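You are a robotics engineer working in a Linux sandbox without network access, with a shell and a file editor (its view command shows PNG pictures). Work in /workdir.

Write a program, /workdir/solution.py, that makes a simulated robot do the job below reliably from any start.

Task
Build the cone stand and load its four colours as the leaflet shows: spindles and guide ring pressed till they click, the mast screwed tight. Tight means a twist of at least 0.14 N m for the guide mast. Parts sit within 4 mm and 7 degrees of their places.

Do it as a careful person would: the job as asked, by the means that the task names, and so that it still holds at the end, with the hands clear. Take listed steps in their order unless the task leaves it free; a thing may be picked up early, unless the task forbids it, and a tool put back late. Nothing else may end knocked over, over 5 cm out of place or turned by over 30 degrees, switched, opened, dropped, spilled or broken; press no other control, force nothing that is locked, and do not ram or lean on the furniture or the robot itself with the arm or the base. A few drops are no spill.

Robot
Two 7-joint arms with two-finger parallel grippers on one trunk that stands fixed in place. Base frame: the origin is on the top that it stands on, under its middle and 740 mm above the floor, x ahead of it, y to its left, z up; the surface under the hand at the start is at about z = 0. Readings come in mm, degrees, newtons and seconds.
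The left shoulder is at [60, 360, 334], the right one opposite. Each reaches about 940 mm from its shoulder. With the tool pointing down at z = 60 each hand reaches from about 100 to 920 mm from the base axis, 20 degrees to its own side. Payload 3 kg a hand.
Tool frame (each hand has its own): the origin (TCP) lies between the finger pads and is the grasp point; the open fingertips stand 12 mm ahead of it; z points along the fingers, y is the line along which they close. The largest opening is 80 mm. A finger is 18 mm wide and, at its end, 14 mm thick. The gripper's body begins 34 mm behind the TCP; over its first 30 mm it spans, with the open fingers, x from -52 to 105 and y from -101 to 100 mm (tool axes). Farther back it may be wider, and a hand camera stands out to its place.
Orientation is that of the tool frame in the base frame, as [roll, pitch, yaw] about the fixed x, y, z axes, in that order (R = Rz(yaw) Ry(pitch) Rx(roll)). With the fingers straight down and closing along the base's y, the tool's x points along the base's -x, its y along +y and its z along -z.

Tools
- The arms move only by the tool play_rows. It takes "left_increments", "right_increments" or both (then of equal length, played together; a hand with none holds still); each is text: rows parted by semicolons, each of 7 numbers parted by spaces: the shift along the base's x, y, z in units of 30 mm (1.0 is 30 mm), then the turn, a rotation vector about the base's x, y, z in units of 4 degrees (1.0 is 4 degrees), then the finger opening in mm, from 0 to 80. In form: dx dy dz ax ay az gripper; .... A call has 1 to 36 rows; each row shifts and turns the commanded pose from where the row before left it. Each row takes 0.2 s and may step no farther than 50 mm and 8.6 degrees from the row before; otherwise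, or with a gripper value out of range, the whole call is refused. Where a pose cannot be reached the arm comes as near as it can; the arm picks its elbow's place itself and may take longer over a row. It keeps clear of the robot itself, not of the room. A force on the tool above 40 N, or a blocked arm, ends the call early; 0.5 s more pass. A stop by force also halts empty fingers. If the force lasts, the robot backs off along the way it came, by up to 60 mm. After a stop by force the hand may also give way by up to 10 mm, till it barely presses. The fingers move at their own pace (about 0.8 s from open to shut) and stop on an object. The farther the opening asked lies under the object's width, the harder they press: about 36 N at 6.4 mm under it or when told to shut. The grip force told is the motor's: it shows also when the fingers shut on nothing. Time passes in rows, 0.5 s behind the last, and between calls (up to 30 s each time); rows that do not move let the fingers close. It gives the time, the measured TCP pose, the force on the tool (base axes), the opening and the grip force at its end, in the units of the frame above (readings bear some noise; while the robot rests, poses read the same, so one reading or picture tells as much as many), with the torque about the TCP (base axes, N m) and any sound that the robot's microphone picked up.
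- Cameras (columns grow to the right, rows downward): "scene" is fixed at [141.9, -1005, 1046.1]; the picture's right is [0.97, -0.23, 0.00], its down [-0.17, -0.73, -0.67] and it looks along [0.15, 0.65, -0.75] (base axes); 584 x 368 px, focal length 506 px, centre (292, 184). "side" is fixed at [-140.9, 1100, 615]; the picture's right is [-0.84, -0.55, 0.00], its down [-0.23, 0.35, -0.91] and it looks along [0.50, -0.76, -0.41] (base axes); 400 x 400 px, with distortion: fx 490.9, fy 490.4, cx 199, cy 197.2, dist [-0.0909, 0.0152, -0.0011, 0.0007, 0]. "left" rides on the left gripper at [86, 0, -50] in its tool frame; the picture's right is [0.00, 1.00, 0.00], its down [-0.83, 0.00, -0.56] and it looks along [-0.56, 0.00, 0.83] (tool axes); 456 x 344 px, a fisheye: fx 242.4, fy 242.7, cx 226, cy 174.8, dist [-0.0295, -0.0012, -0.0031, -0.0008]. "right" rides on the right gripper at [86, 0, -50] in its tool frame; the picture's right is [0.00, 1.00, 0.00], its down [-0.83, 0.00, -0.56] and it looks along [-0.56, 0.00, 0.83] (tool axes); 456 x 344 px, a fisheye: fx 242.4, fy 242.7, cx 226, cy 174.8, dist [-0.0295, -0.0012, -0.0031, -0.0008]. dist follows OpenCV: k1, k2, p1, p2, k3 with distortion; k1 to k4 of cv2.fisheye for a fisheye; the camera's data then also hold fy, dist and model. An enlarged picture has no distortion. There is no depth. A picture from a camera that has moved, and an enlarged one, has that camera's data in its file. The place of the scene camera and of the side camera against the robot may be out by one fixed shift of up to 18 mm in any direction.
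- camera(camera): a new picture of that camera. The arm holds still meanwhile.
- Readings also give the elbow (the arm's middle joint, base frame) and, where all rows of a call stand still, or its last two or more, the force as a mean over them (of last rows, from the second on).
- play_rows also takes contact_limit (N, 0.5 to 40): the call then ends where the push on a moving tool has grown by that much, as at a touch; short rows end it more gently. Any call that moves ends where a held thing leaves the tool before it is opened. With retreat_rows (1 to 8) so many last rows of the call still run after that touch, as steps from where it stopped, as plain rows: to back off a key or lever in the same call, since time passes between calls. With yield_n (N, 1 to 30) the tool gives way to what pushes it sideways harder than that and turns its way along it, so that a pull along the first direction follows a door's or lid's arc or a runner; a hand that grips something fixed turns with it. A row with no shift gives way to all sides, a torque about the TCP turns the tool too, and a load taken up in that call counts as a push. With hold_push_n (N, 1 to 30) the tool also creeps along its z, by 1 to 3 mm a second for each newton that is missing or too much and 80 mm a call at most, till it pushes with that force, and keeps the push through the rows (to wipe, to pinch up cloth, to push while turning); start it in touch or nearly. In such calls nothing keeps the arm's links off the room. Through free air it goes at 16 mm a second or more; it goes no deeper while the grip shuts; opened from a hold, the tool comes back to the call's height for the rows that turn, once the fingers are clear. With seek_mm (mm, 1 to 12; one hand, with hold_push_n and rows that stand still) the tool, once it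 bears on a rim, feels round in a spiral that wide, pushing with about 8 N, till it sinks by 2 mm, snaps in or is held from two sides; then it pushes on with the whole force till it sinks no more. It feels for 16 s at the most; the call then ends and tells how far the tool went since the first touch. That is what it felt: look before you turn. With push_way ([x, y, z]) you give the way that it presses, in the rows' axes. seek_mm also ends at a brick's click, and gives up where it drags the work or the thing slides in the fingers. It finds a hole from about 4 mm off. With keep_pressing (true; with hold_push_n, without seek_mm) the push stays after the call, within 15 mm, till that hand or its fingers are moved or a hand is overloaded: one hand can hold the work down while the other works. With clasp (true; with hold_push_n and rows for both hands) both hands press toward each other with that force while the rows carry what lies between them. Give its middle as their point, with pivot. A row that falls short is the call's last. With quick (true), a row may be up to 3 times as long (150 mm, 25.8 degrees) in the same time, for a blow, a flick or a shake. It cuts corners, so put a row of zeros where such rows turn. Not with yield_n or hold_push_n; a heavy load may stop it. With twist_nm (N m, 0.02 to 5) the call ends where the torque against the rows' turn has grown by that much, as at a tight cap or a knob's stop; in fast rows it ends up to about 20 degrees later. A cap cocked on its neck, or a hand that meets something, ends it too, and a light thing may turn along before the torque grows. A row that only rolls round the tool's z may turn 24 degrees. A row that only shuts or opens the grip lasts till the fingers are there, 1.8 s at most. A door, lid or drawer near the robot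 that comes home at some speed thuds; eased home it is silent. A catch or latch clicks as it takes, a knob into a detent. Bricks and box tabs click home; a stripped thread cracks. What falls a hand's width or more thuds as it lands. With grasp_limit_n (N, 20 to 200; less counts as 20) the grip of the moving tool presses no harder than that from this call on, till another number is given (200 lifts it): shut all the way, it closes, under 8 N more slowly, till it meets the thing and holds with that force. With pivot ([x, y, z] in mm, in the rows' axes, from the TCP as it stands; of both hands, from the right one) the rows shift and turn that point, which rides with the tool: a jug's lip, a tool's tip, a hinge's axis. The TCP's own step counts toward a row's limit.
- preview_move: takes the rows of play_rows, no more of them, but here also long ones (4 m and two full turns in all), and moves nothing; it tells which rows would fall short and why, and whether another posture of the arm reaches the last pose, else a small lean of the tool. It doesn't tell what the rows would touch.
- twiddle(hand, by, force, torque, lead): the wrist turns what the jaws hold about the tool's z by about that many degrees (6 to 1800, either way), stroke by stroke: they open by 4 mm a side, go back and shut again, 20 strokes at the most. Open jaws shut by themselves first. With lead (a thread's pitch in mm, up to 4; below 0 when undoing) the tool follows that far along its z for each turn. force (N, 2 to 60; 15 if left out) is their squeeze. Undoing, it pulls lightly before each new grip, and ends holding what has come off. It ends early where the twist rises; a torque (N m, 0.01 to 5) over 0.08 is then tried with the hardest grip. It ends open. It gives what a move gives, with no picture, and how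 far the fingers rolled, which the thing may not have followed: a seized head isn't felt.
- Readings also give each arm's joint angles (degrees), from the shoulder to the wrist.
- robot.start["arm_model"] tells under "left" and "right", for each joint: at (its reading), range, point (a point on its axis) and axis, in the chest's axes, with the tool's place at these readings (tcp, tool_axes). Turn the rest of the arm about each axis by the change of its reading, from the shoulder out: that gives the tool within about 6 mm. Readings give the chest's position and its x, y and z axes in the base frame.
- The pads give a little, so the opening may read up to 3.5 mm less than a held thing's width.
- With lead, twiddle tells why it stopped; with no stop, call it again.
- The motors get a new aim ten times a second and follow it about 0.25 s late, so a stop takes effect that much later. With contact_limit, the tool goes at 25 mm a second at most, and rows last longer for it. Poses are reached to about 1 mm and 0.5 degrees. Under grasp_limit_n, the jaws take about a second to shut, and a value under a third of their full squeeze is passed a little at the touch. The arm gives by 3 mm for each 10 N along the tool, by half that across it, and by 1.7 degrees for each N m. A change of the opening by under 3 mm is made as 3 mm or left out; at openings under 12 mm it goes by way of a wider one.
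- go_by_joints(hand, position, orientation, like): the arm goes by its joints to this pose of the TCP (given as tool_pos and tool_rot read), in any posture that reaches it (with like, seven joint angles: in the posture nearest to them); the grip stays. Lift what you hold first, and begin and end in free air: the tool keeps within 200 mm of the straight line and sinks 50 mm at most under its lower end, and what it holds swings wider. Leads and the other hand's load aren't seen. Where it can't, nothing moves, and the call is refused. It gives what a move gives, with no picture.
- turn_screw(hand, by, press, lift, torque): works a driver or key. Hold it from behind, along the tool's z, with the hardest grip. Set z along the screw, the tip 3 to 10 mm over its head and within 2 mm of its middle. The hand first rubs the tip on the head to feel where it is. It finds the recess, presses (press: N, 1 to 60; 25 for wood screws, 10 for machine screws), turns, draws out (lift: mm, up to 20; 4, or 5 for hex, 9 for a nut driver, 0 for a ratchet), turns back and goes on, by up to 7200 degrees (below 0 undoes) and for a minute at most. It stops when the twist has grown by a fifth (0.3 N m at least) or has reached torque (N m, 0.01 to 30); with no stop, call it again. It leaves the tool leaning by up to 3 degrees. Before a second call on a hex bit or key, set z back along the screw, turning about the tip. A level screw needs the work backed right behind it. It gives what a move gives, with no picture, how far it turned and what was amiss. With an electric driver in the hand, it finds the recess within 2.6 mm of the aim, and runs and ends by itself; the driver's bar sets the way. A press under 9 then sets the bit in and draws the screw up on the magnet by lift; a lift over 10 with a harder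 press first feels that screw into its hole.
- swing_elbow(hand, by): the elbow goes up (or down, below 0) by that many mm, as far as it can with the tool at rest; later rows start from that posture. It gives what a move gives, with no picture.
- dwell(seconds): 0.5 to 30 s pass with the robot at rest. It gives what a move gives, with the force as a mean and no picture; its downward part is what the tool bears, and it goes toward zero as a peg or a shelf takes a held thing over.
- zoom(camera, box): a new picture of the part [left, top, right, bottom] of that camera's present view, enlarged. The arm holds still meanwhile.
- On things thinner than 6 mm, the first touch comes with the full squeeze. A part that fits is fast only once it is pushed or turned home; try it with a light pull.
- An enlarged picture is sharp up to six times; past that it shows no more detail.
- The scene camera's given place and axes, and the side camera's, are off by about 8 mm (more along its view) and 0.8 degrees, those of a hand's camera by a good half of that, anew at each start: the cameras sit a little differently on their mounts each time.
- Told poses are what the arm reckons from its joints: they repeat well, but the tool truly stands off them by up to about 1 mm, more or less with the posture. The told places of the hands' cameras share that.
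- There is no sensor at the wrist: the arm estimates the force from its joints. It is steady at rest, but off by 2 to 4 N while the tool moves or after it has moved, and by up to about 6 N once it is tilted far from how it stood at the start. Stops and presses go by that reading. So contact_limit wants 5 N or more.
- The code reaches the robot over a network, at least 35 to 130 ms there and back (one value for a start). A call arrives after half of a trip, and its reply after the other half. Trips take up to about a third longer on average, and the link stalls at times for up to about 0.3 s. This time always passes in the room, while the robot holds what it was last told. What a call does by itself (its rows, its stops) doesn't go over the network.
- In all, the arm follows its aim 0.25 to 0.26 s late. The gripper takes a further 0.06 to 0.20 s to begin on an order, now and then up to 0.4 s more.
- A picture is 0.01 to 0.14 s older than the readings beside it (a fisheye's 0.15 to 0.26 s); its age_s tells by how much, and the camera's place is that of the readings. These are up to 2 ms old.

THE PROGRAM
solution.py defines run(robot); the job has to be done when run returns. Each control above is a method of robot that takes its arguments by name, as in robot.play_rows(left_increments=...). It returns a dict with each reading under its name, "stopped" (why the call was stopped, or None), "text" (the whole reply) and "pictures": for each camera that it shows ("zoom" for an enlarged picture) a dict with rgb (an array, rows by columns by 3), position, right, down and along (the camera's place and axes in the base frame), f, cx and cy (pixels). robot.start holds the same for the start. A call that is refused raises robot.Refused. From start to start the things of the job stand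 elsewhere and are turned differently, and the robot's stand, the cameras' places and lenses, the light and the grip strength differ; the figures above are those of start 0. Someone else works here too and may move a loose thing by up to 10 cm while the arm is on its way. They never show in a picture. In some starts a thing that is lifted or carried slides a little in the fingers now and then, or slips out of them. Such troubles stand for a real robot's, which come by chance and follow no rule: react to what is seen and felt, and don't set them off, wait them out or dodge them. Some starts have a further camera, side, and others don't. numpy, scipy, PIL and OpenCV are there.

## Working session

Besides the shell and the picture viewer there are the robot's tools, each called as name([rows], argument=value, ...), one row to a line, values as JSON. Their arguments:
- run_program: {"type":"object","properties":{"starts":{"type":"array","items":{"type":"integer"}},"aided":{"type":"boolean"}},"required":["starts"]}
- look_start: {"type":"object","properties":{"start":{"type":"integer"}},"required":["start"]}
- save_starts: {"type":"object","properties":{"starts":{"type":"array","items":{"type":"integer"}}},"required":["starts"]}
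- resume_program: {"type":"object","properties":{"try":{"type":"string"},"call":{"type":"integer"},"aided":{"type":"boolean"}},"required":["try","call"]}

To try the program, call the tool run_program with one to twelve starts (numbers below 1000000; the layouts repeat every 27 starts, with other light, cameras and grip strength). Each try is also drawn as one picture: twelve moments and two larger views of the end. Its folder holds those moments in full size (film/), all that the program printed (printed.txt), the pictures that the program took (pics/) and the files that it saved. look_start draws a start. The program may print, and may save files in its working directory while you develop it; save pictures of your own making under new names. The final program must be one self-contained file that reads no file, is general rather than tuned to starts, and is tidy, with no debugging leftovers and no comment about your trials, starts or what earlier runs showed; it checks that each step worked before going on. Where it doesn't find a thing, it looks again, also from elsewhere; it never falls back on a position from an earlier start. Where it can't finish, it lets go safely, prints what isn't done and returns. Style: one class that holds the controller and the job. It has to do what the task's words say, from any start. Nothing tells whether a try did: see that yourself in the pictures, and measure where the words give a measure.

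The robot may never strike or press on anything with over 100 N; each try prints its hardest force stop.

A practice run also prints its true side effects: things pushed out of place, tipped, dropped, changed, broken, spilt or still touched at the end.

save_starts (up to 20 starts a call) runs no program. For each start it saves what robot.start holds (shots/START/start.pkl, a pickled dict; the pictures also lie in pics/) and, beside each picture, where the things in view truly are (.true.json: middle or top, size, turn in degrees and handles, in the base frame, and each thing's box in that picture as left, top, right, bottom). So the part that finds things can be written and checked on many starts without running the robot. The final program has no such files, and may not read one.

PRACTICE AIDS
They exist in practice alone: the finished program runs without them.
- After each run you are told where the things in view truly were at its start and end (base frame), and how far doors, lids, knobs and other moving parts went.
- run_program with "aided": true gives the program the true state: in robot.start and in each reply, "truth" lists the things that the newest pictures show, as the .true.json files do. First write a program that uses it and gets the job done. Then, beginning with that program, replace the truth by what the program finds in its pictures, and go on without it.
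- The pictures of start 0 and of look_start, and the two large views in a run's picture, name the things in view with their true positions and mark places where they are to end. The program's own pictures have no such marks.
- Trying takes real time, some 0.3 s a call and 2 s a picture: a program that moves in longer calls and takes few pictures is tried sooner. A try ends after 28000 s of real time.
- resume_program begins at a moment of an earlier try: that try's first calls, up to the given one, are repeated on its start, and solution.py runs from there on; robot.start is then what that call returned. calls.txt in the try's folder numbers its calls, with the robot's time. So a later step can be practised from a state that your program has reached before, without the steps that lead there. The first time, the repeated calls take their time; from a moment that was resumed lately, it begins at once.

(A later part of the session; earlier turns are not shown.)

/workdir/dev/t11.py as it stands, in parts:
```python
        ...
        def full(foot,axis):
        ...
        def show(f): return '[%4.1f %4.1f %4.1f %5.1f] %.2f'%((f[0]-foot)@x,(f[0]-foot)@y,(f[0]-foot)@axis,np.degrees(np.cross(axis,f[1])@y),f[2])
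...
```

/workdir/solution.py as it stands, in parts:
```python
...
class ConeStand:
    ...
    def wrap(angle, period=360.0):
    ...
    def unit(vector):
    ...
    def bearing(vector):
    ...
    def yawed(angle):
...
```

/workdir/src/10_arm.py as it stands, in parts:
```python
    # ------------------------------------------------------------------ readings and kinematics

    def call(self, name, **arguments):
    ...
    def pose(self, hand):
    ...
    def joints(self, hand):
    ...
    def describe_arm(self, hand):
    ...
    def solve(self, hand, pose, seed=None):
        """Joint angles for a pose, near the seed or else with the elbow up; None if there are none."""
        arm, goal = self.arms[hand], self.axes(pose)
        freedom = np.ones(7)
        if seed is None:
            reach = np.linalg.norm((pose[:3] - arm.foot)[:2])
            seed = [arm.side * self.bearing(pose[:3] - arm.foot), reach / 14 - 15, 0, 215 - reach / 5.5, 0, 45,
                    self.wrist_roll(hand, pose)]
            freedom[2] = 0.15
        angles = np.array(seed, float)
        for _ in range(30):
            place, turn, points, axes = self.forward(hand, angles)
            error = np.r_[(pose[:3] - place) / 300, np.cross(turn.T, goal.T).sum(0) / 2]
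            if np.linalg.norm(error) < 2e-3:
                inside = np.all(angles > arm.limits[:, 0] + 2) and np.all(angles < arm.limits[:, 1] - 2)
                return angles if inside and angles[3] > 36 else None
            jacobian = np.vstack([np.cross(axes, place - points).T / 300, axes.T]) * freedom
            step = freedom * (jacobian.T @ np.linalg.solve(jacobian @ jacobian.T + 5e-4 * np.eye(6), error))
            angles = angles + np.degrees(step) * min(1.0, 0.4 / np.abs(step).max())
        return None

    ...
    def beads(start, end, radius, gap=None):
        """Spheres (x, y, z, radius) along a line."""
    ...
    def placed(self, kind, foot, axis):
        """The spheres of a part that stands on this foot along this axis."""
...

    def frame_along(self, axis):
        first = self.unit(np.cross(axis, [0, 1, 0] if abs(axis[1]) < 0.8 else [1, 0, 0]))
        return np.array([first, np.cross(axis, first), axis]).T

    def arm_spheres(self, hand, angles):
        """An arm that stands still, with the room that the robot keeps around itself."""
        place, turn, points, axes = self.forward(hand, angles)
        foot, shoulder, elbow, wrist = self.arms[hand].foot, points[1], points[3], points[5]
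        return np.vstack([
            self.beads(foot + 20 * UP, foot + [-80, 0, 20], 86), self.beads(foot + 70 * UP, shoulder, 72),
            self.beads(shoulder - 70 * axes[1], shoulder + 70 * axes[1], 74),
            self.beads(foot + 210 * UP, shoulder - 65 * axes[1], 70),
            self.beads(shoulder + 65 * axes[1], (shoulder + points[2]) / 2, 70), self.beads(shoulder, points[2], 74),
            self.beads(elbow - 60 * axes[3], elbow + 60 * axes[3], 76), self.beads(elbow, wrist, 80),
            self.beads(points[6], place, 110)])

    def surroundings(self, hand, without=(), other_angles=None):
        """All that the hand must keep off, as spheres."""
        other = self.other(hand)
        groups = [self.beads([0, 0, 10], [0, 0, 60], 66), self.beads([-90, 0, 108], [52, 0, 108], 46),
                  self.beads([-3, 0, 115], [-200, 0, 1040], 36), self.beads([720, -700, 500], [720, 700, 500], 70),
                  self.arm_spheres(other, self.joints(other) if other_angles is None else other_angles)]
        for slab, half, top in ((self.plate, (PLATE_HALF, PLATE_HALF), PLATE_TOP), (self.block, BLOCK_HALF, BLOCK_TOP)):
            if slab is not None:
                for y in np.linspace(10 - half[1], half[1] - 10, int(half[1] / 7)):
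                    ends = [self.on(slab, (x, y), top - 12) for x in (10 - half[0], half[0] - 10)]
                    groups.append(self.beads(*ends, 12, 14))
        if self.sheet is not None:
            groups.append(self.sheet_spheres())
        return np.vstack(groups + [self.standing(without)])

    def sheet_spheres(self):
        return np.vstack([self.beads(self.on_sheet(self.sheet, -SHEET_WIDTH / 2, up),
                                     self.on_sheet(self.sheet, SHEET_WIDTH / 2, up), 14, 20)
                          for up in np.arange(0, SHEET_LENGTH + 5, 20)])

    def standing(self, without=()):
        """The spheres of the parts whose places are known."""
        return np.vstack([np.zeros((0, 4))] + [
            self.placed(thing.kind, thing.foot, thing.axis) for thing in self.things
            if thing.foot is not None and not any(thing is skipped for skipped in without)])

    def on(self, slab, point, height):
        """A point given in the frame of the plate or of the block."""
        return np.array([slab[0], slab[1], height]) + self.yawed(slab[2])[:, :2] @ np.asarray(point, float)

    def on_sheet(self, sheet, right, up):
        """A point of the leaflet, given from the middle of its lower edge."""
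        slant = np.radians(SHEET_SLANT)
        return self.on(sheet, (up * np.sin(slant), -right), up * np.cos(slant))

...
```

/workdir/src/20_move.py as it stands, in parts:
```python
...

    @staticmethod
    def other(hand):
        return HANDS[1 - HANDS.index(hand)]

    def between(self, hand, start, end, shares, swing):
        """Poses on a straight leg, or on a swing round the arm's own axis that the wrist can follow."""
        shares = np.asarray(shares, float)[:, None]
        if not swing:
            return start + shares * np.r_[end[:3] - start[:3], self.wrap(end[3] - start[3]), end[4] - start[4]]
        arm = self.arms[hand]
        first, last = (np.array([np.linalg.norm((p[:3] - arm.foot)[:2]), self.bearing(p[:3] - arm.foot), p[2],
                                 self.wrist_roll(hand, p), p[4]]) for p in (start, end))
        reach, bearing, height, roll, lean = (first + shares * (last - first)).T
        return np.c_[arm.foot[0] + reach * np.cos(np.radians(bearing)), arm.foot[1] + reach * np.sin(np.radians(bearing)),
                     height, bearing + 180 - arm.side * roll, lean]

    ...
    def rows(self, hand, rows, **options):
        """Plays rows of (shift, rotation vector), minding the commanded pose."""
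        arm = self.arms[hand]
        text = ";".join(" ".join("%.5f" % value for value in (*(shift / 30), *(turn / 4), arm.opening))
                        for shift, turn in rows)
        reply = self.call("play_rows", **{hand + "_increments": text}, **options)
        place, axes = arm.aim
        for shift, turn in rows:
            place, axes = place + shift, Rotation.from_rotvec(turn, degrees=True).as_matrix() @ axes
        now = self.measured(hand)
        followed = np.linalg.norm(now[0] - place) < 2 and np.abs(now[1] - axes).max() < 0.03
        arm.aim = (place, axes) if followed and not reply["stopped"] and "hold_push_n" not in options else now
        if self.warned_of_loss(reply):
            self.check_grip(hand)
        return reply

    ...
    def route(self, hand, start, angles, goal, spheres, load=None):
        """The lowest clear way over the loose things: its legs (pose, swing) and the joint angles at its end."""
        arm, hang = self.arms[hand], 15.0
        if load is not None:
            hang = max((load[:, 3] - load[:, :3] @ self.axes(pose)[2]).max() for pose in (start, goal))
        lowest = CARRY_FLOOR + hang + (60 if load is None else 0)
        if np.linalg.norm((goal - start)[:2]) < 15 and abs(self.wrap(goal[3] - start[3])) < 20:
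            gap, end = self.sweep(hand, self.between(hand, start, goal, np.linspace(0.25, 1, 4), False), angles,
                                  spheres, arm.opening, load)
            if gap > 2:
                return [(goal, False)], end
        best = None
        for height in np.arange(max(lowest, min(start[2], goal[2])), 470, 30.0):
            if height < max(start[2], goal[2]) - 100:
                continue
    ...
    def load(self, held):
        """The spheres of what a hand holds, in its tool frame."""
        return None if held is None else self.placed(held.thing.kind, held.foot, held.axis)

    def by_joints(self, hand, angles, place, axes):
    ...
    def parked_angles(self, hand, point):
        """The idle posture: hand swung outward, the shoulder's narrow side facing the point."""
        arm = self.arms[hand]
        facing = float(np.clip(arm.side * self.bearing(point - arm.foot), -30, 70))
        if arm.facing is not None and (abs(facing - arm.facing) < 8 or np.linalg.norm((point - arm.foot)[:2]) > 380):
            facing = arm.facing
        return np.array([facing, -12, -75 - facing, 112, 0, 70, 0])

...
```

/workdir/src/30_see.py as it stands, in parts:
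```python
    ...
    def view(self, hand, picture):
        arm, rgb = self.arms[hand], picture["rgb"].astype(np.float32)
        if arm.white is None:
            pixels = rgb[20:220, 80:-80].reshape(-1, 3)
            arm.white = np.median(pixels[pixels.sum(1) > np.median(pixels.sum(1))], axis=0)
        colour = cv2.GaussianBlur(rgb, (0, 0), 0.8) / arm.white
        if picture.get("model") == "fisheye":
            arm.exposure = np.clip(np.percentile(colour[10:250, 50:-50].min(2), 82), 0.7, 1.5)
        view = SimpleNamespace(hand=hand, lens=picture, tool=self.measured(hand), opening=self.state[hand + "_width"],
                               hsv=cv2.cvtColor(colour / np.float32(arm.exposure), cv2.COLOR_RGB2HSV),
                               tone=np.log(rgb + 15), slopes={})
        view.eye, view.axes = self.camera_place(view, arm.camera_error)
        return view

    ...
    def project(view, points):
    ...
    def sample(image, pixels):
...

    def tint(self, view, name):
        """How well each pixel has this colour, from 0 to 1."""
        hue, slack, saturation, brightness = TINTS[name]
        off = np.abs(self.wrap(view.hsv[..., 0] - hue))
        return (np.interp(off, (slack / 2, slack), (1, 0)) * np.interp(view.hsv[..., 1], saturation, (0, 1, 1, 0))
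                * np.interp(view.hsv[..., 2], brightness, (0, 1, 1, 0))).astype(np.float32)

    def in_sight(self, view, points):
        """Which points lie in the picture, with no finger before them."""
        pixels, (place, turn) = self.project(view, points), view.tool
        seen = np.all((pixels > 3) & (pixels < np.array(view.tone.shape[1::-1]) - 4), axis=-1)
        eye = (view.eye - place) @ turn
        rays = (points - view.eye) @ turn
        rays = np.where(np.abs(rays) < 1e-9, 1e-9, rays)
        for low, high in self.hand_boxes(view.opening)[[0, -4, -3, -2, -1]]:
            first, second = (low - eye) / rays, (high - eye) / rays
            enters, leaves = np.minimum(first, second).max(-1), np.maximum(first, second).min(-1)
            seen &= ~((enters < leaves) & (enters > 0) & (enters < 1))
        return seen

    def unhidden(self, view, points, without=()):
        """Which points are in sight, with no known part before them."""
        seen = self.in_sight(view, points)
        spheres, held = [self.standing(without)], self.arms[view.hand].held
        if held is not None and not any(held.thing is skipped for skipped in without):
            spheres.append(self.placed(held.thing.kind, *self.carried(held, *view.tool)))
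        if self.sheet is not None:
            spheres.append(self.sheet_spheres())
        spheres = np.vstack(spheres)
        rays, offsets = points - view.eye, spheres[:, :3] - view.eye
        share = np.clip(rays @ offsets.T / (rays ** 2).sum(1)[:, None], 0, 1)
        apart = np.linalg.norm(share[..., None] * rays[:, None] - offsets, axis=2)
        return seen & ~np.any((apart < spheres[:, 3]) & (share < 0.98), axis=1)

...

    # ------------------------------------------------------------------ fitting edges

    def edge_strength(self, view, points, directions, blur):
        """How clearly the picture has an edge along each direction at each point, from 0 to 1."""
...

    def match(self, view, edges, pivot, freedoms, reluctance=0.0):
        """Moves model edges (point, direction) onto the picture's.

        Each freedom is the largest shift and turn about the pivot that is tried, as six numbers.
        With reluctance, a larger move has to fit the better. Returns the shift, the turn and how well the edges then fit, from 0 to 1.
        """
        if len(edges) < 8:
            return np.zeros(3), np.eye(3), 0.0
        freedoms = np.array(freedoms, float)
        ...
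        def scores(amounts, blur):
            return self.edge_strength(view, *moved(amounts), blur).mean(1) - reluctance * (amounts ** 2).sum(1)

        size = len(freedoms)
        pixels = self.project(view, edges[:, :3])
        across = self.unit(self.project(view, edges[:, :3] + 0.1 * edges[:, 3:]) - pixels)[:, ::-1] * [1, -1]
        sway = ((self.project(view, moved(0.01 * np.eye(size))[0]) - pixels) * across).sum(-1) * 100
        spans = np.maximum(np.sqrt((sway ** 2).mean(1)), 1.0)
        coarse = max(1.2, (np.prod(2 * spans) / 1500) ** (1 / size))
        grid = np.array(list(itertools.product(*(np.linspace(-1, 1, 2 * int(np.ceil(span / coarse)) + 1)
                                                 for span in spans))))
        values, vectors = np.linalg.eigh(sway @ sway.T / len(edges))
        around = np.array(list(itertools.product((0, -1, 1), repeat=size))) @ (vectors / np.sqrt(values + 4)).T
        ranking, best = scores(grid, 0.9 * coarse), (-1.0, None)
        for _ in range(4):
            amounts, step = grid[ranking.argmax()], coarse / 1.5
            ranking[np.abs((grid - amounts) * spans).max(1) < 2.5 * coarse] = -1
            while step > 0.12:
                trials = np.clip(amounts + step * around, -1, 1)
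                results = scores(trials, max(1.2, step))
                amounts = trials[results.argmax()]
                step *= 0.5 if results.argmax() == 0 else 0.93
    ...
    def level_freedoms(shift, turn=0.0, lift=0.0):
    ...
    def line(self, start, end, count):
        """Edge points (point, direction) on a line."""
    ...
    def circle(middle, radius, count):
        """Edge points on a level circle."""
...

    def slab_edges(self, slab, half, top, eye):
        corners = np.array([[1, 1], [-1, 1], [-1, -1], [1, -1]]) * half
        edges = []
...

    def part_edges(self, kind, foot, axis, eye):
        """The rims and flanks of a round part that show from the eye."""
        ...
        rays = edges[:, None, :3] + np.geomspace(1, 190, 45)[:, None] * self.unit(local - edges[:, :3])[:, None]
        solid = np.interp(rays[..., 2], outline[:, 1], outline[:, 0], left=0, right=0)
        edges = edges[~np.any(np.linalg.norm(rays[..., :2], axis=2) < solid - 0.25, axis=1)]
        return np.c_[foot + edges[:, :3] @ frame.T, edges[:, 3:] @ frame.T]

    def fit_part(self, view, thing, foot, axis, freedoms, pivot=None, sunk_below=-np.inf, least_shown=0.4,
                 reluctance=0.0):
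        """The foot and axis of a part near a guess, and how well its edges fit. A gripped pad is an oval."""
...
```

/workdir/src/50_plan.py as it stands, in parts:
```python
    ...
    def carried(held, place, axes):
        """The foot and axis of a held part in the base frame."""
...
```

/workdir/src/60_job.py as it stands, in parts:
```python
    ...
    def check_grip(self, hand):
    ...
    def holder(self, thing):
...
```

```bash
cd /workdir && cp -r src /workdir/dev/src_v1 && cat > src/00_head.py <<'E'
"""Builds the cone stand of the leaflet: mast, spindles, felt pads, cones, guide ring.

Lengths are in mm, angles in degrees. A hand pose is [x, y, z, heading, lean]: the heading is the
bearing of the hand's camera side, and a lean above 0 swings the fingers toward that side.
A slab (table, base plate, pin block, leaflet) lies at [x, y, yaw].
"""
import itertools
from types import SimpleNamespace

import cv2
import numpy as np
from scipy.optimize import least_squares
from scipy.spatial.transform import Rotation

HANDS = ("right", "left")
UP = np.array([0.0, 0.0, 1.0])
TABLE = ((0.0, 820.0), (-680.0, 680.0))

# The base plate and the block that holds the loose pins; the plate's x points away from its front.
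CORNERS = ((50.0, 50.0), (50.0, -50.0), (-50.0, 50.0), (-50.0, -50.0))
SLABS = {
    "plate": dict(half=(95.0, 95.0), top=15.0, holes=((0.0, 0.0), *CORNERS)),
    "block": dict(half=(125.0, 30.0), top=20.0, holes=tuple((x, 0.0) for x in (-100.0, -50.0, 0.0, 50.0, 100.0)))}
HOLE_RADIUS = 4.2

# The leaflet, and its panel that shows the loaded stand from above.
SHEET_WIDTH, SHEET_LENGTH, SHEET_SLANT = 420.0, 297.0, 27.5
PANEL_MIDDLE, PANEL_HALF, PANEL_SCALE = np.array([151.0, 67.0]), 45.5, 0.48

# The round parts. Heights are taken along a part's axis from its foot.
#   outline, rims, skin: (radius, height) of its shape, of the circles that show, and of circles on its colour
#   patch: radius or half sides of its coloured patch; sure: the fit that tells it; frame: the radius of a close look
#   grips: heights to hold it at, the first for when it stands; opening, squeeze: the fingers round it and on it
#   entry, home: where its foot meets its seat on the stand and where it ends
#   tilts: how it may come to rest; lying: the height of its foot and its tilt when it lies on its side
ANY_TILT = (0, 20, 40, 55, 68, 80, 90, 98, 110)
PARTS = {
    "mast": dict(
        outline=[(3.9, 0), (3.9, 11), (9, 11), (9, 14), (5, 14), (5, 137), (12, 137), (12, 161), (4, 161), (4, 170.5),
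                 (3, 172)],
        rims=[(9, 14), (12, 137), (12, 161), (4, 161), (3, 172)], skin=[(12, 143), (12, 155)],
        patch=12, sure=0.5, frame=100, grips=(148, 118, 85), opening=46, squeeze=0, entry=15, home=4,
        tilts=(0, 40, 55, 68, 76, 83, 89, 95, 102), lying=(8.8, 88.7)),
    "spindle": dict(
        outline=[(3.9, 0), (3.9, 10), (8.5, 10), (8.5, 11.5), (7, 13), (7, 75), (4, 84)],
        rims=[(8.5, 10), (4, 84)], skin=[(7, 25), (7, 45), (7, 65)],
        patch=(37, 7), sure=0.45, frame=52, grips=(56, 66, 42, 24), opening=36, squeeze=0, entry=15, home=5,
        tilts=ANY_TILT, lying=(8.7, 91.3)),
    "pad": dict(
        outline=[(28, 0), (28, 9)], rims=[(28, 0), (28, 9), (9, 9)], skin=[(14, 9), (23, 9)],
        patch=27, sure=0.6, frame=48, grips=(4.5,), opening=74, squeeze=52.5, entry=89, home=15,
        tilts=(0, 15, 30, 45), lying=None),
    "cone": dict(
        outline=[(28, 0), (28, 3), (21, 4), (21, 12), (26.3, 12), (19, 88), (12, 92), (12, 100)],
        rims=[(28, 3), (26.3, 12), (19, 88), (12, 92), (12, 100), (8, 100)], skin=[(24.5, 30), (22.5, 50), (20.5, 72)],
        patch=24, sure=0.58, frame=72, grips=(76, 55, 32), opening=66, squeeze=0, entry=89, home=24,
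        tilts=ANY_TILT, lying=(27.9, 95.9)),
    "ring": dict(
        outline=[(11, 0), (11, 24), (9.5, 26)], rims=[(11, 0), (11, 24), (9.5, 26)], skin=[(11, 20), (6, 26)],
        patch=12, sure=0.42, frame=85, grips=(17,), opening=44, squeeze=0, entry=176, home=165,
        tilts=(0, 10, 20, 32, 45, 60), lying=None)}
PIN_IN_BLOCK = {"mast": 9.0, "spindle": 10.0}
HOOP_RADIUS, HOOP_HEIGHT, HOOP_WIRE, EYE_CIRCLE, EYE_TOP = 68.2, 2.7, 2.0, 65.0, 6.5
PAD_RELEASE, PAD_GRIP = 60.0, 0.6
MAST_TWIST, MAST_PITCH = 0.3, 1.25

# Colours beside the white table: hue, its slack, and the ramps (0, 1, 1, 0) of saturation and brightness.
VIVID, ANY = (0.25, 0.45, 2, 3), (0.1, 0.2, 20, 30)
TINTS = {
    "red": (357, 16, VIVID, ANY), "yellow": (46, 16, VIVID, ANY), "green": (130, 36, VIVID, ANY),
    "blue": (224, 22, VIVID, ANY), "orange": (21, 16, (0.4, 0.55, 2, 3), (0.5, 0.7, 20, 30)),
    "teal": (190, 34, (0.08, 0.17, 0.5, 0.6), (0.05, 0.1, 0.62, 0.8)),
    "brown": (22, 24, (0.12, 0.25, 0.6, 0.7), (0.05, 0.1, 0.55, 0.7)),
    "felt": (0, 400, (-2, -1, 0.13, 0.2), (0.28, 0.4, 0.6, 1.05)),
    "black": (0, 400, (-2, -1, 0.17, 0.27), (-2, -1, 0.3, 0.5))}
COLOURS = ("red", "yellow", "green", "blue")
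GOOD_FIT = 0.5

# The hand as boxes in the tool frame (low corner, high corner), without the fingers.
HAND_BOXES = np.array([
    [[-21, -102, -100], [21, 102, -34]],
    [[-52, -19, -84], [-20, 19, -42]],
    [[72, -18, -86], [110, 18, -44]],
    [[20, -6, -98], [85, 6, -62]],
    [[-24, -95, -160], [24, 95, -100]]], float)
PINCH = np.array([0.0, 0.0, 3.5])
CARRY_FLOOR, SLIDE_ROOM = 120.0, 18.0
MAX_ROWS = 36


class ConeStand:
    """The controller of both arms and their cameras, and the job itself."""

    class Trouble(Exception):
        """A step did not work out; it may be tried again."""

    class Stuck(Exception):
        """The job cannot go on."""

    def __init__(self, robot):
        self.robot = robot
        self.state = dict(robot.start)
        self.settled = True
        self.arms = {hand: self.describe_arm(hand) for hand in HANDS}
        self.slabs = {"table": np.zeros(3), "plate": None, "block": None, "sheet": None}
        self.things = ([self.new_thing("mast", "guide mast", "black")]
                       + [self.new_thing("spindle", "spindle", "black") for _ in CORNERS]
                       + [self.new_thing("pad", "felt pad", "felt") for _ in CORNERS]
                       + [self.new_thing("cone", colour + " cone", colour) for colour in COLOURS]
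                       + [self.new_thing("ring", "guide ring", "orange")])
        self.colour_plan = None

    @staticmethod
    def new_thing(kind, name, tint):
        """A part: where it is (foot, axis, a spoke's way), the place that it is in, and the one it is meant for."""
        return SimpleNamespace(kind=kind, name=name, tint=tint, foot=None, axis=UP, spoke=np.array([1.0, 0, 0]),
                               place=None, goal=None, fast=False, done=False, failed=[])

    @staticmethod
    def new_place(slab, point, entry, home, tilt=0.0):
        """A place for a part: a point on a slab, the heights of the foot as it enters and as it rests, its tilt."""
        return SimpleNamespace(slab=slab, point=tuple(point), entry=entry, home=home, tilt=tilt)

E
python - <<'E'
def sub(f,a,b,n=1):
    s=open(f).read(); assert s.count(a)>=1,(f,a); open(f,'w').write(s.replace(a,b) if n==0 else s.replace(a,b,n))
def cut(f,a,b,new):
    s=open(f).read(); i=s.index(a); j=s.index(b,i) if b else len(s); open(f,'w').write(s[:i]+new+s[j:])
f='src/10_arm.py'
cut(f,'    def surroundings(','    @staticmethod\n    def hand_boxes','''    def surroundings(self, hand, without=(), other_angles=None):
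        """All that the hand must keep off, as spheres: the trunk, the shelf, the other arm and the work."""
        other = self.other(hand)
        return np.vstack([
            self.beads([0, 0, 10], [0, 0, 60], 66), self.beads([-90, 0, 108], [52, 0, 108], 46),
            self.beads([-3, 0, 115], [-200, 0, 1040], 36), self.beads([720, -700, 500], [720, 700, 500], 70),
            self.arm_spheres(other, self.joints(other) if other_angles is None else other_angles),
            self.slab_spheres(), self.standing(without)])

    def slab_spheres(self):
        groups = [np.zeros((0, 4))]
        for name, shape in SLABS.items():
            (length, width), slab = shape["half"], self.slabs[name]
            for y in np.linspace(12 - width, width - 12, int(width / 7)) if slab is not None else ():
                ends = [self.on(slab, (x, y), shape["top"] - 12) for x in (12 - length, length - 12)]
                groups.append(self.beads(*ends, 12, 14))
        return np.vstack(groups)

    def standing(self, without=()):
        """The spheres of the leaflet and of the parts whose places are known."""
        groups, sheet = [np.zeros((0, 4))], self.slabs["sheet"]
        for up in np.arange(0, SHEET_LENGTH + 5, 20) if sheet is not None else ():
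            ends = [self.on_sheet(sheet, right, up) for right in (-SHEET_WIDTH / 2, SHEET_WIDTH / 2)]
            groups.append(self.beads(*ends, 14, 20))
        return np.vstack(groups + [self.placed(thing.kind, thing.foot, thing.axis) for thing in self.things
                                   if thing.foot is not None and not self.among(thing, without)])

    def ground(self, points):
        """The top of the highest slab under any of these points."""
        return max([0.0] + [shape["top"] for name, shape in SLABS.items() if np.any(np.all(
            np.abs(((points - self.slabs[name]) @ self.yawed(self.slabs[name][2]))[:, :2]) < np.add(shape["half"], 2),
            axis=1))])

''')
sub(f,'''    # ------------------------------------------------------------------ readings and kinematics
''','''    def frame_along(self, axis):
        first = self.unit(np.cross([0, 1, 0] if abs(axis[1]) < 0.8 else [1, 0, 0], axis))
        return np.array([first, np.cross(axis, first), axis]).T

    @staticmethod
    def tilt(axis):
        return float(np.degrees(np.arccos(np.clip(axis[2], -1, 1))))

    @staticmethod
    def apart(first, second):
        """The level distance between two points."""
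        return float(np.hypot(first[0] - second[0], first[1] - second[1]))

    @staticmethod
    def among(thing, things):
        return any(thing is one for one in things)

    def on(self, slab, point, height):
        """A point given in a slab's frame."""
        return np.array([slab[0], slab[1], height]) + self.yawed(slab[2])[:, :2] @ np.asarray(point, float)

    def at(self, place, height):
        return self.on(self.slabs[place.slab], place.point, height)

    def on_sheet(self, sheet, right, up):
        """A point of the leaflet, given from the middle of its lower edge."""
        slant = np.radians(SHEET_SLANT)
        return self.on(sheet, (up * np.sin(slant), -right), up * np.cos(slant))

    # ------------------------------------------------------------------ readings and kinematics
''')
s=open(f).read(); i=s.rindex('    def frame_along'); j=s.index('    def arm_spheres'); open(f,'w').write(s[:i]+s[j:])
f='src/20_move.py'
sub(f,'''        """The spheres of what a hand holds, in its tool frame."""
        return None if held is None else self.placed(held.thing.kind, held.foot, held.axis)
''','''        """The spheres of what a hand holds, in its tool frame, with room for it to slide."""
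        if held is None:
            return None
        return np.vstack([self.placed(held.thing.kind, held.foot - slide * held.axis, held.axis)
                          for slide in (0, SLIDE_ROOM)])
''')
sub(f,"lowest = CARRY_FLOOR + hang + (60 if load is None else 0)","lowest = CARRY_FLOOR + hang + (75 if load is None else 0)")
sub(f,"if np.linalg.norm((goal - start)[:2]) < 15 and","if self.apart(goal, start) < 15 and")
sub(f,"np.linalg.norm((point - arm.foot)[:2]) > 380","self.apart(point, arm.foot) > 380")
sub(f,'''            self.check_grip(hand)
''','''            self.check_grip(hand)
''')
sub('src/10_arm.py',"reach = np.linalg.norm((pose[:3] - arm.foot)[:2])","reach = self.apart(pose, arm.foot)")
sub(f,"np.linalg.norm((p[:3] - arm.foot)[:2])","self.apart(p, arm.foot)")

f='src/30_see.py'
sub(f,"tone=np.log(rgb + 15), slopes={})","tone=np.log(rgb + 15), slopes={}, tints={})")
cut(f,'    def tint(','    def in_sight','''    def tint(self, view, name):
        """How well each pixel has this colour, from 0 to 1."""
        if name not in view.tints:
            hue, slack, saturation, brightness = TINTS[name]
            view.tints[name] = np.float32(np.interp(np.abs(self.wrap(view.hsv[..., 0] - hue)), (slack / 2, slack), (1, 0))
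                                          * np.interp(view.hsv[..., 1], saturation, (0, 1, 1, 0))
                                          * np.interp(view.hsv[..., 2], brightness, (0, 1, 1, 0)))
        return view.tints[name]

    def tint_at(self, view, name, points):
        """The mean of a colour over those of the points that are in sight."""
        values = self.sample(self.tint(view, name), self.project(view, points)[None])[0]
        seen = self.in_sight(view, points)
        return float(values[seen].mean()) if seen.any() else 0.0

''')
cut(f,'    def unhidden(','    # ------------------------------------------------------------------ fitting edges','''    def shown(self, view, edges, without=()):
        """Those edge points that are in sight, with no known thing before them."""
        spheres, held = self.standing(without), self.arms[view.hand].held
        if held is not None and not self.among(held.thing, without):
            spheres = np.vstack([spheres, self.placed(held.thing.kind, *self.carried(held, *view.tool))])
        rays, offsets = edges[:, :3] - view.eye, spheres[:, :3] - view.eye
        lengths = (rays ** 2).sum(1)[:, None]
        share = rays @ offsets.T / lengths
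        hidden = ((offsets ** 2).sum(1) - share ** 2 * lengths < spheres[:, 3] ** 2) & (share > 0) & (share < 0.98)
        return edges[self.in_sight(view, edges[:, :3]) & ~hidden.any(1)]

    def blot_known(self, view, name):
        """Wipes a colour out of a view wherever a known thing shows."""
        image, spheres = self.tint(view, name), self.standing()
        radii = view.lens["f"] * (spheres[:, 3] + 1.5) / np.linalg.norm(spheres[:, :3] - view.eye, axis=1)
        for pixel, radius in zip(self.project(view, spheres[:, :3]), radii):
            cv2.circle(image, tuple(int(value) for value in pixel.round()), int(round(radius)), 0, -1)

    def spots(self, views, tint, heights, half, yaws=(0,), count=4):
        """The best places (x, y, yaw, z) for a level patch of a colour that all the views show.

        The patch is a disc of this radius, or a rectangle of these half sides.
        """
        step = 2.0
        reach = int(np.linalg.norm(half) / step + 8)
        patch = step * (np.indices((2 * reach + 1, 2 * reach + 1)).transpose(1, 2, 0) - reach)
        kernels = []
        for yaw in yaws:
            outside = (np.linalg.norm(patch, axis=-1) - half if np.isscalar(half)
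                       else (np.abs(patch @ self.yawed(yaw)[:2, :2]) - half).max(-1))
            inner, band = outside <= 0, (outside > 3) & (outside < 14)
            kernels.append(inner / inner.sum() - 0.8 * band / band.sum())
        xs, ys = np.meshgrid(*(np.arange(low, high, step) for low, high in TABLE), indexing="ij")
        best, where = np.zeros(xs.shape, np.float32), np.zeros((*xs.shape, 2))
        for height in heights:
            level, chart = np.dstack([xs, ys, np.full(xs.shape, height)]), np.ones(xs.shape, np.float32)
            for view in views:
                chart = np.minimum(chart, self.sample(self.tint(view, tint), self.project(view, level)))
            for view in views:
                chart[chart > 0] *= self.in_sight(view, level[chart > 0])
            for yaw, kernel in zip(yaws, kernels):
                score = cv2.filter2D(chart, -1, kernel)
                where[score > best] = yaw, height
                best = np.maximum(best, score)
        found = []
        while len(found) < count and best.max() > 0.08:
            i, j = np.unravel_index(best.argmax(), best.shape)
            found.append(np.array([xs[i, j], ys[i, j], *where[i, j]]))
            cv2.circle(best, (int(j), int(i)), int(max(1.4 * np.min(half), 20) / step), 0, -1)
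        return found

''')
cut(f,'    def match(','        coarse = max(','''    def match(self, sights, pivot, freedoms, reluctance=0.0):
        """Moves model edges onto the pictures'. Each sight is a view with its edges (point, direction).

        Each freedom is the largest shift and turn about the pivot that is tried, as six numbers. With reluctance,
        a larger move has to fit the better. Returns the shift, the turn and how well the edges fit, from 0 to 1.
        """
        sights = [(view, edges) for view, edges in sights if len(edges) >= 8]
        if not sights:
            return np.zeros(3), np.eye(3), 0.0
        freedoms, size = np.array(freedoms, float), len(freedoms)

        def moved(edges, amounts):
            twists = amounts @ freedoms
            turns = Rotation.from_rotvec(twists[:, 3:], degrees=True).as_matrix().transpose(0, 2, 1)
            return pivot + twists[:, None, :3] + (edges[:, :3] - pivot) @ turns, edges[:, 3:] @ turns

        def scores(amounts, blur):
            strengths = np.hstack([self.edge_strength(view, *moved(edges, amounts), blur) for view, edges in sights])
            return strengths.mean(1) - reluctance * (amounts ** 2).sum(1)

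        def sways(view, edges):
            pixels = self.project(view, edges[:, :3])
            across = self.unit(self.project(view, edges[:, :3] + 0.1 * edges[:, 3:]) - pixels)[:, ::-1] * [1, -1]
            return ((self.project(view, moved(edges, 0.01 * np.eye(size))[0]) - pixels) * across).sum(-1) * 100

        sway = np.hstack([sways(*sight) for sight in sights])
        spans = np.maximum(np.sqrt((sway ** 2).mean(1)), 1.0)
''')
sub(f,'''        values, vectors = np.linalg.eigh(sway @ sway.T / len(edges))
        around = np.array(list(itertools.product((0, -1, 1), repeat=size))) @ (vectors / np.sqrt(values + 4)).T
''','''        values, vectors = np.linalg.eigh(sway @ sway.T / sway.shape[1])
        around = np.array([one for one in itertools.product((0, -1, 1), repeat=size) if np.count_nonzero(one) < 3])
        around = around @ (vectors / np.sqrt(values + 4)).T
''')
cut(f,'    def slab_edges(','    def part_edges','''    def slab_edges(self, name, slab, eye=None):
        """The top edges and the empty holes of the plate or the block, and its lower edges that face an eye."""
        shape = SLABS[name]
        edges = [self.circle(self.on(slab, hole, shape["top"]), HOLE_RADIUS, 16) for hole in self.empty_holes(name)]
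        corners = np.array([[1, 1], [-1, 1], [-1, -1], [1, -1]]) * shape["half"]
        for first, second in zip(corners, np.roll(corners, -1, axis=0)):
            count = int(np.linalg.norm(second - first) / 8)
            middle = self.on(slab, (first + second) / 2, 0)
            faces_eye = eye is not None and (eye - middle)[:2] @ (middle - slab)[:2] > 0
            edges += [self.line(self.on(slab, first, z), self.on(slab, second, z), count)
                      for z in ((shape["top"], 0) if faces_eye else (shape["top"],))]
        return np.vstack(edges)

''')
cut(f,'    def fit_part(',None,'''    def fit_part(self, views, thing, foot, axis, freedoms, pivot=None, least_shown=0.4, reluctance=0.0):
        """The foot and axis of a part near a guess, and how well its edges fit. A gripped pad is an oval."""
        pivot = foot if pivot is None else pivot
        sunk_below = -np.inf if thing.place is None else SLABS[thing.place.slab]["top"] - 0.5
        for scale in (1.0, 0.25):
            sights, count = [], 0
            for view in views:
                edges = self.part_edges(thing.kind, foot, axis, view.eye)
                if thing.kind == "pad" and self.holder(thing):
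                    closing, squash = view.tool[1][:, 1], 1 - view.opening / (2 * self.radius("pad", 0))
                    edges[:, :3] -= squash * np.outer((edges[:, :3] - foot) @ closing, closing)
                edges = edges[edges[:, 2] > sunk_below]
                sights.append((view, self.shown(view, edges, [thing])))
                count += len(edges)
            shift, turn, score = self.match(sights, pivot, scale * np.array(freedoms, float), reluctance * scale)
            foot, axis, pivot = pivot + shift + turn @ (foot - pivot), turn @ axis, pivot + shift
        return foot, axis, score * min(1.0, sum(len(edges) for _, edges in sights) / max(count, 1) / least_shown)

    def fit_slab(self, view, name, slab, shift, turn):
        """The place of the plate or the block near a guess, and how well its edges fit."""
        edges = self.slab_edges(name, slab, view.eye)
        shown = self.shown(view, edges)
        moved, turned, score = self.match([(view, shown)], self.on(slab, (0, 0), 0), self.level_freedoms(shift, turn))
        return slab + [*moved[:2], self.bearing(turned[:, 0])], score * min(1.0, len(shown) / len(edges) / 0.25)

    def fit_hole(self, view, middle, shift):
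        """The middle of a hole near a guess, and how well its rim fits."""
        rim = self.shown(view, self.circle(middle, HOLE_RADIUS, 32))
        moved, _, score = self.match([(view, rim)], middle, self.level_freedoms(shift))
        return middle + moved, score * min(1.0, len(rim) / 16)

''')
sub(f,'''    def part_edges(''','''    @staticmethod
    def radius(kind, height):
        radii, heights = np.array(PARTS[kind]["outline"], float).T
        return np.interp(height, heights, radii, left=0, right=0)

    @staticmethod
    def middle(kind, foot, axis):
        return foot + PARTS[kind]["outline"][-1][1] / 2 * axis

    def part_edges(''')
sub(f,'''        solid = np.interp(rays[..., 2], outline[:, 1], outline[:, 0], left=0, right=0)
        edges = edges[~np.any(np.linalg.norm(rays[..., :2], axis=2) < solid - 0.25, axis=1)]
''','''        edges = edges[~np.any(np.linalg.norm(rays[..., :2], axis=2) < self.radius(kind, rays[..., 2]) - 0.25, axis=1)]
''')
E
tail -c 300 src/20_move.py | cat -A | tail -4
```

```text
            pose = self.home(hand, 75)$
            self.by_joints(hand, self.solve(hand, pose), pose[:3], self.axes(pose))$
            arm.facing = None$
$
```

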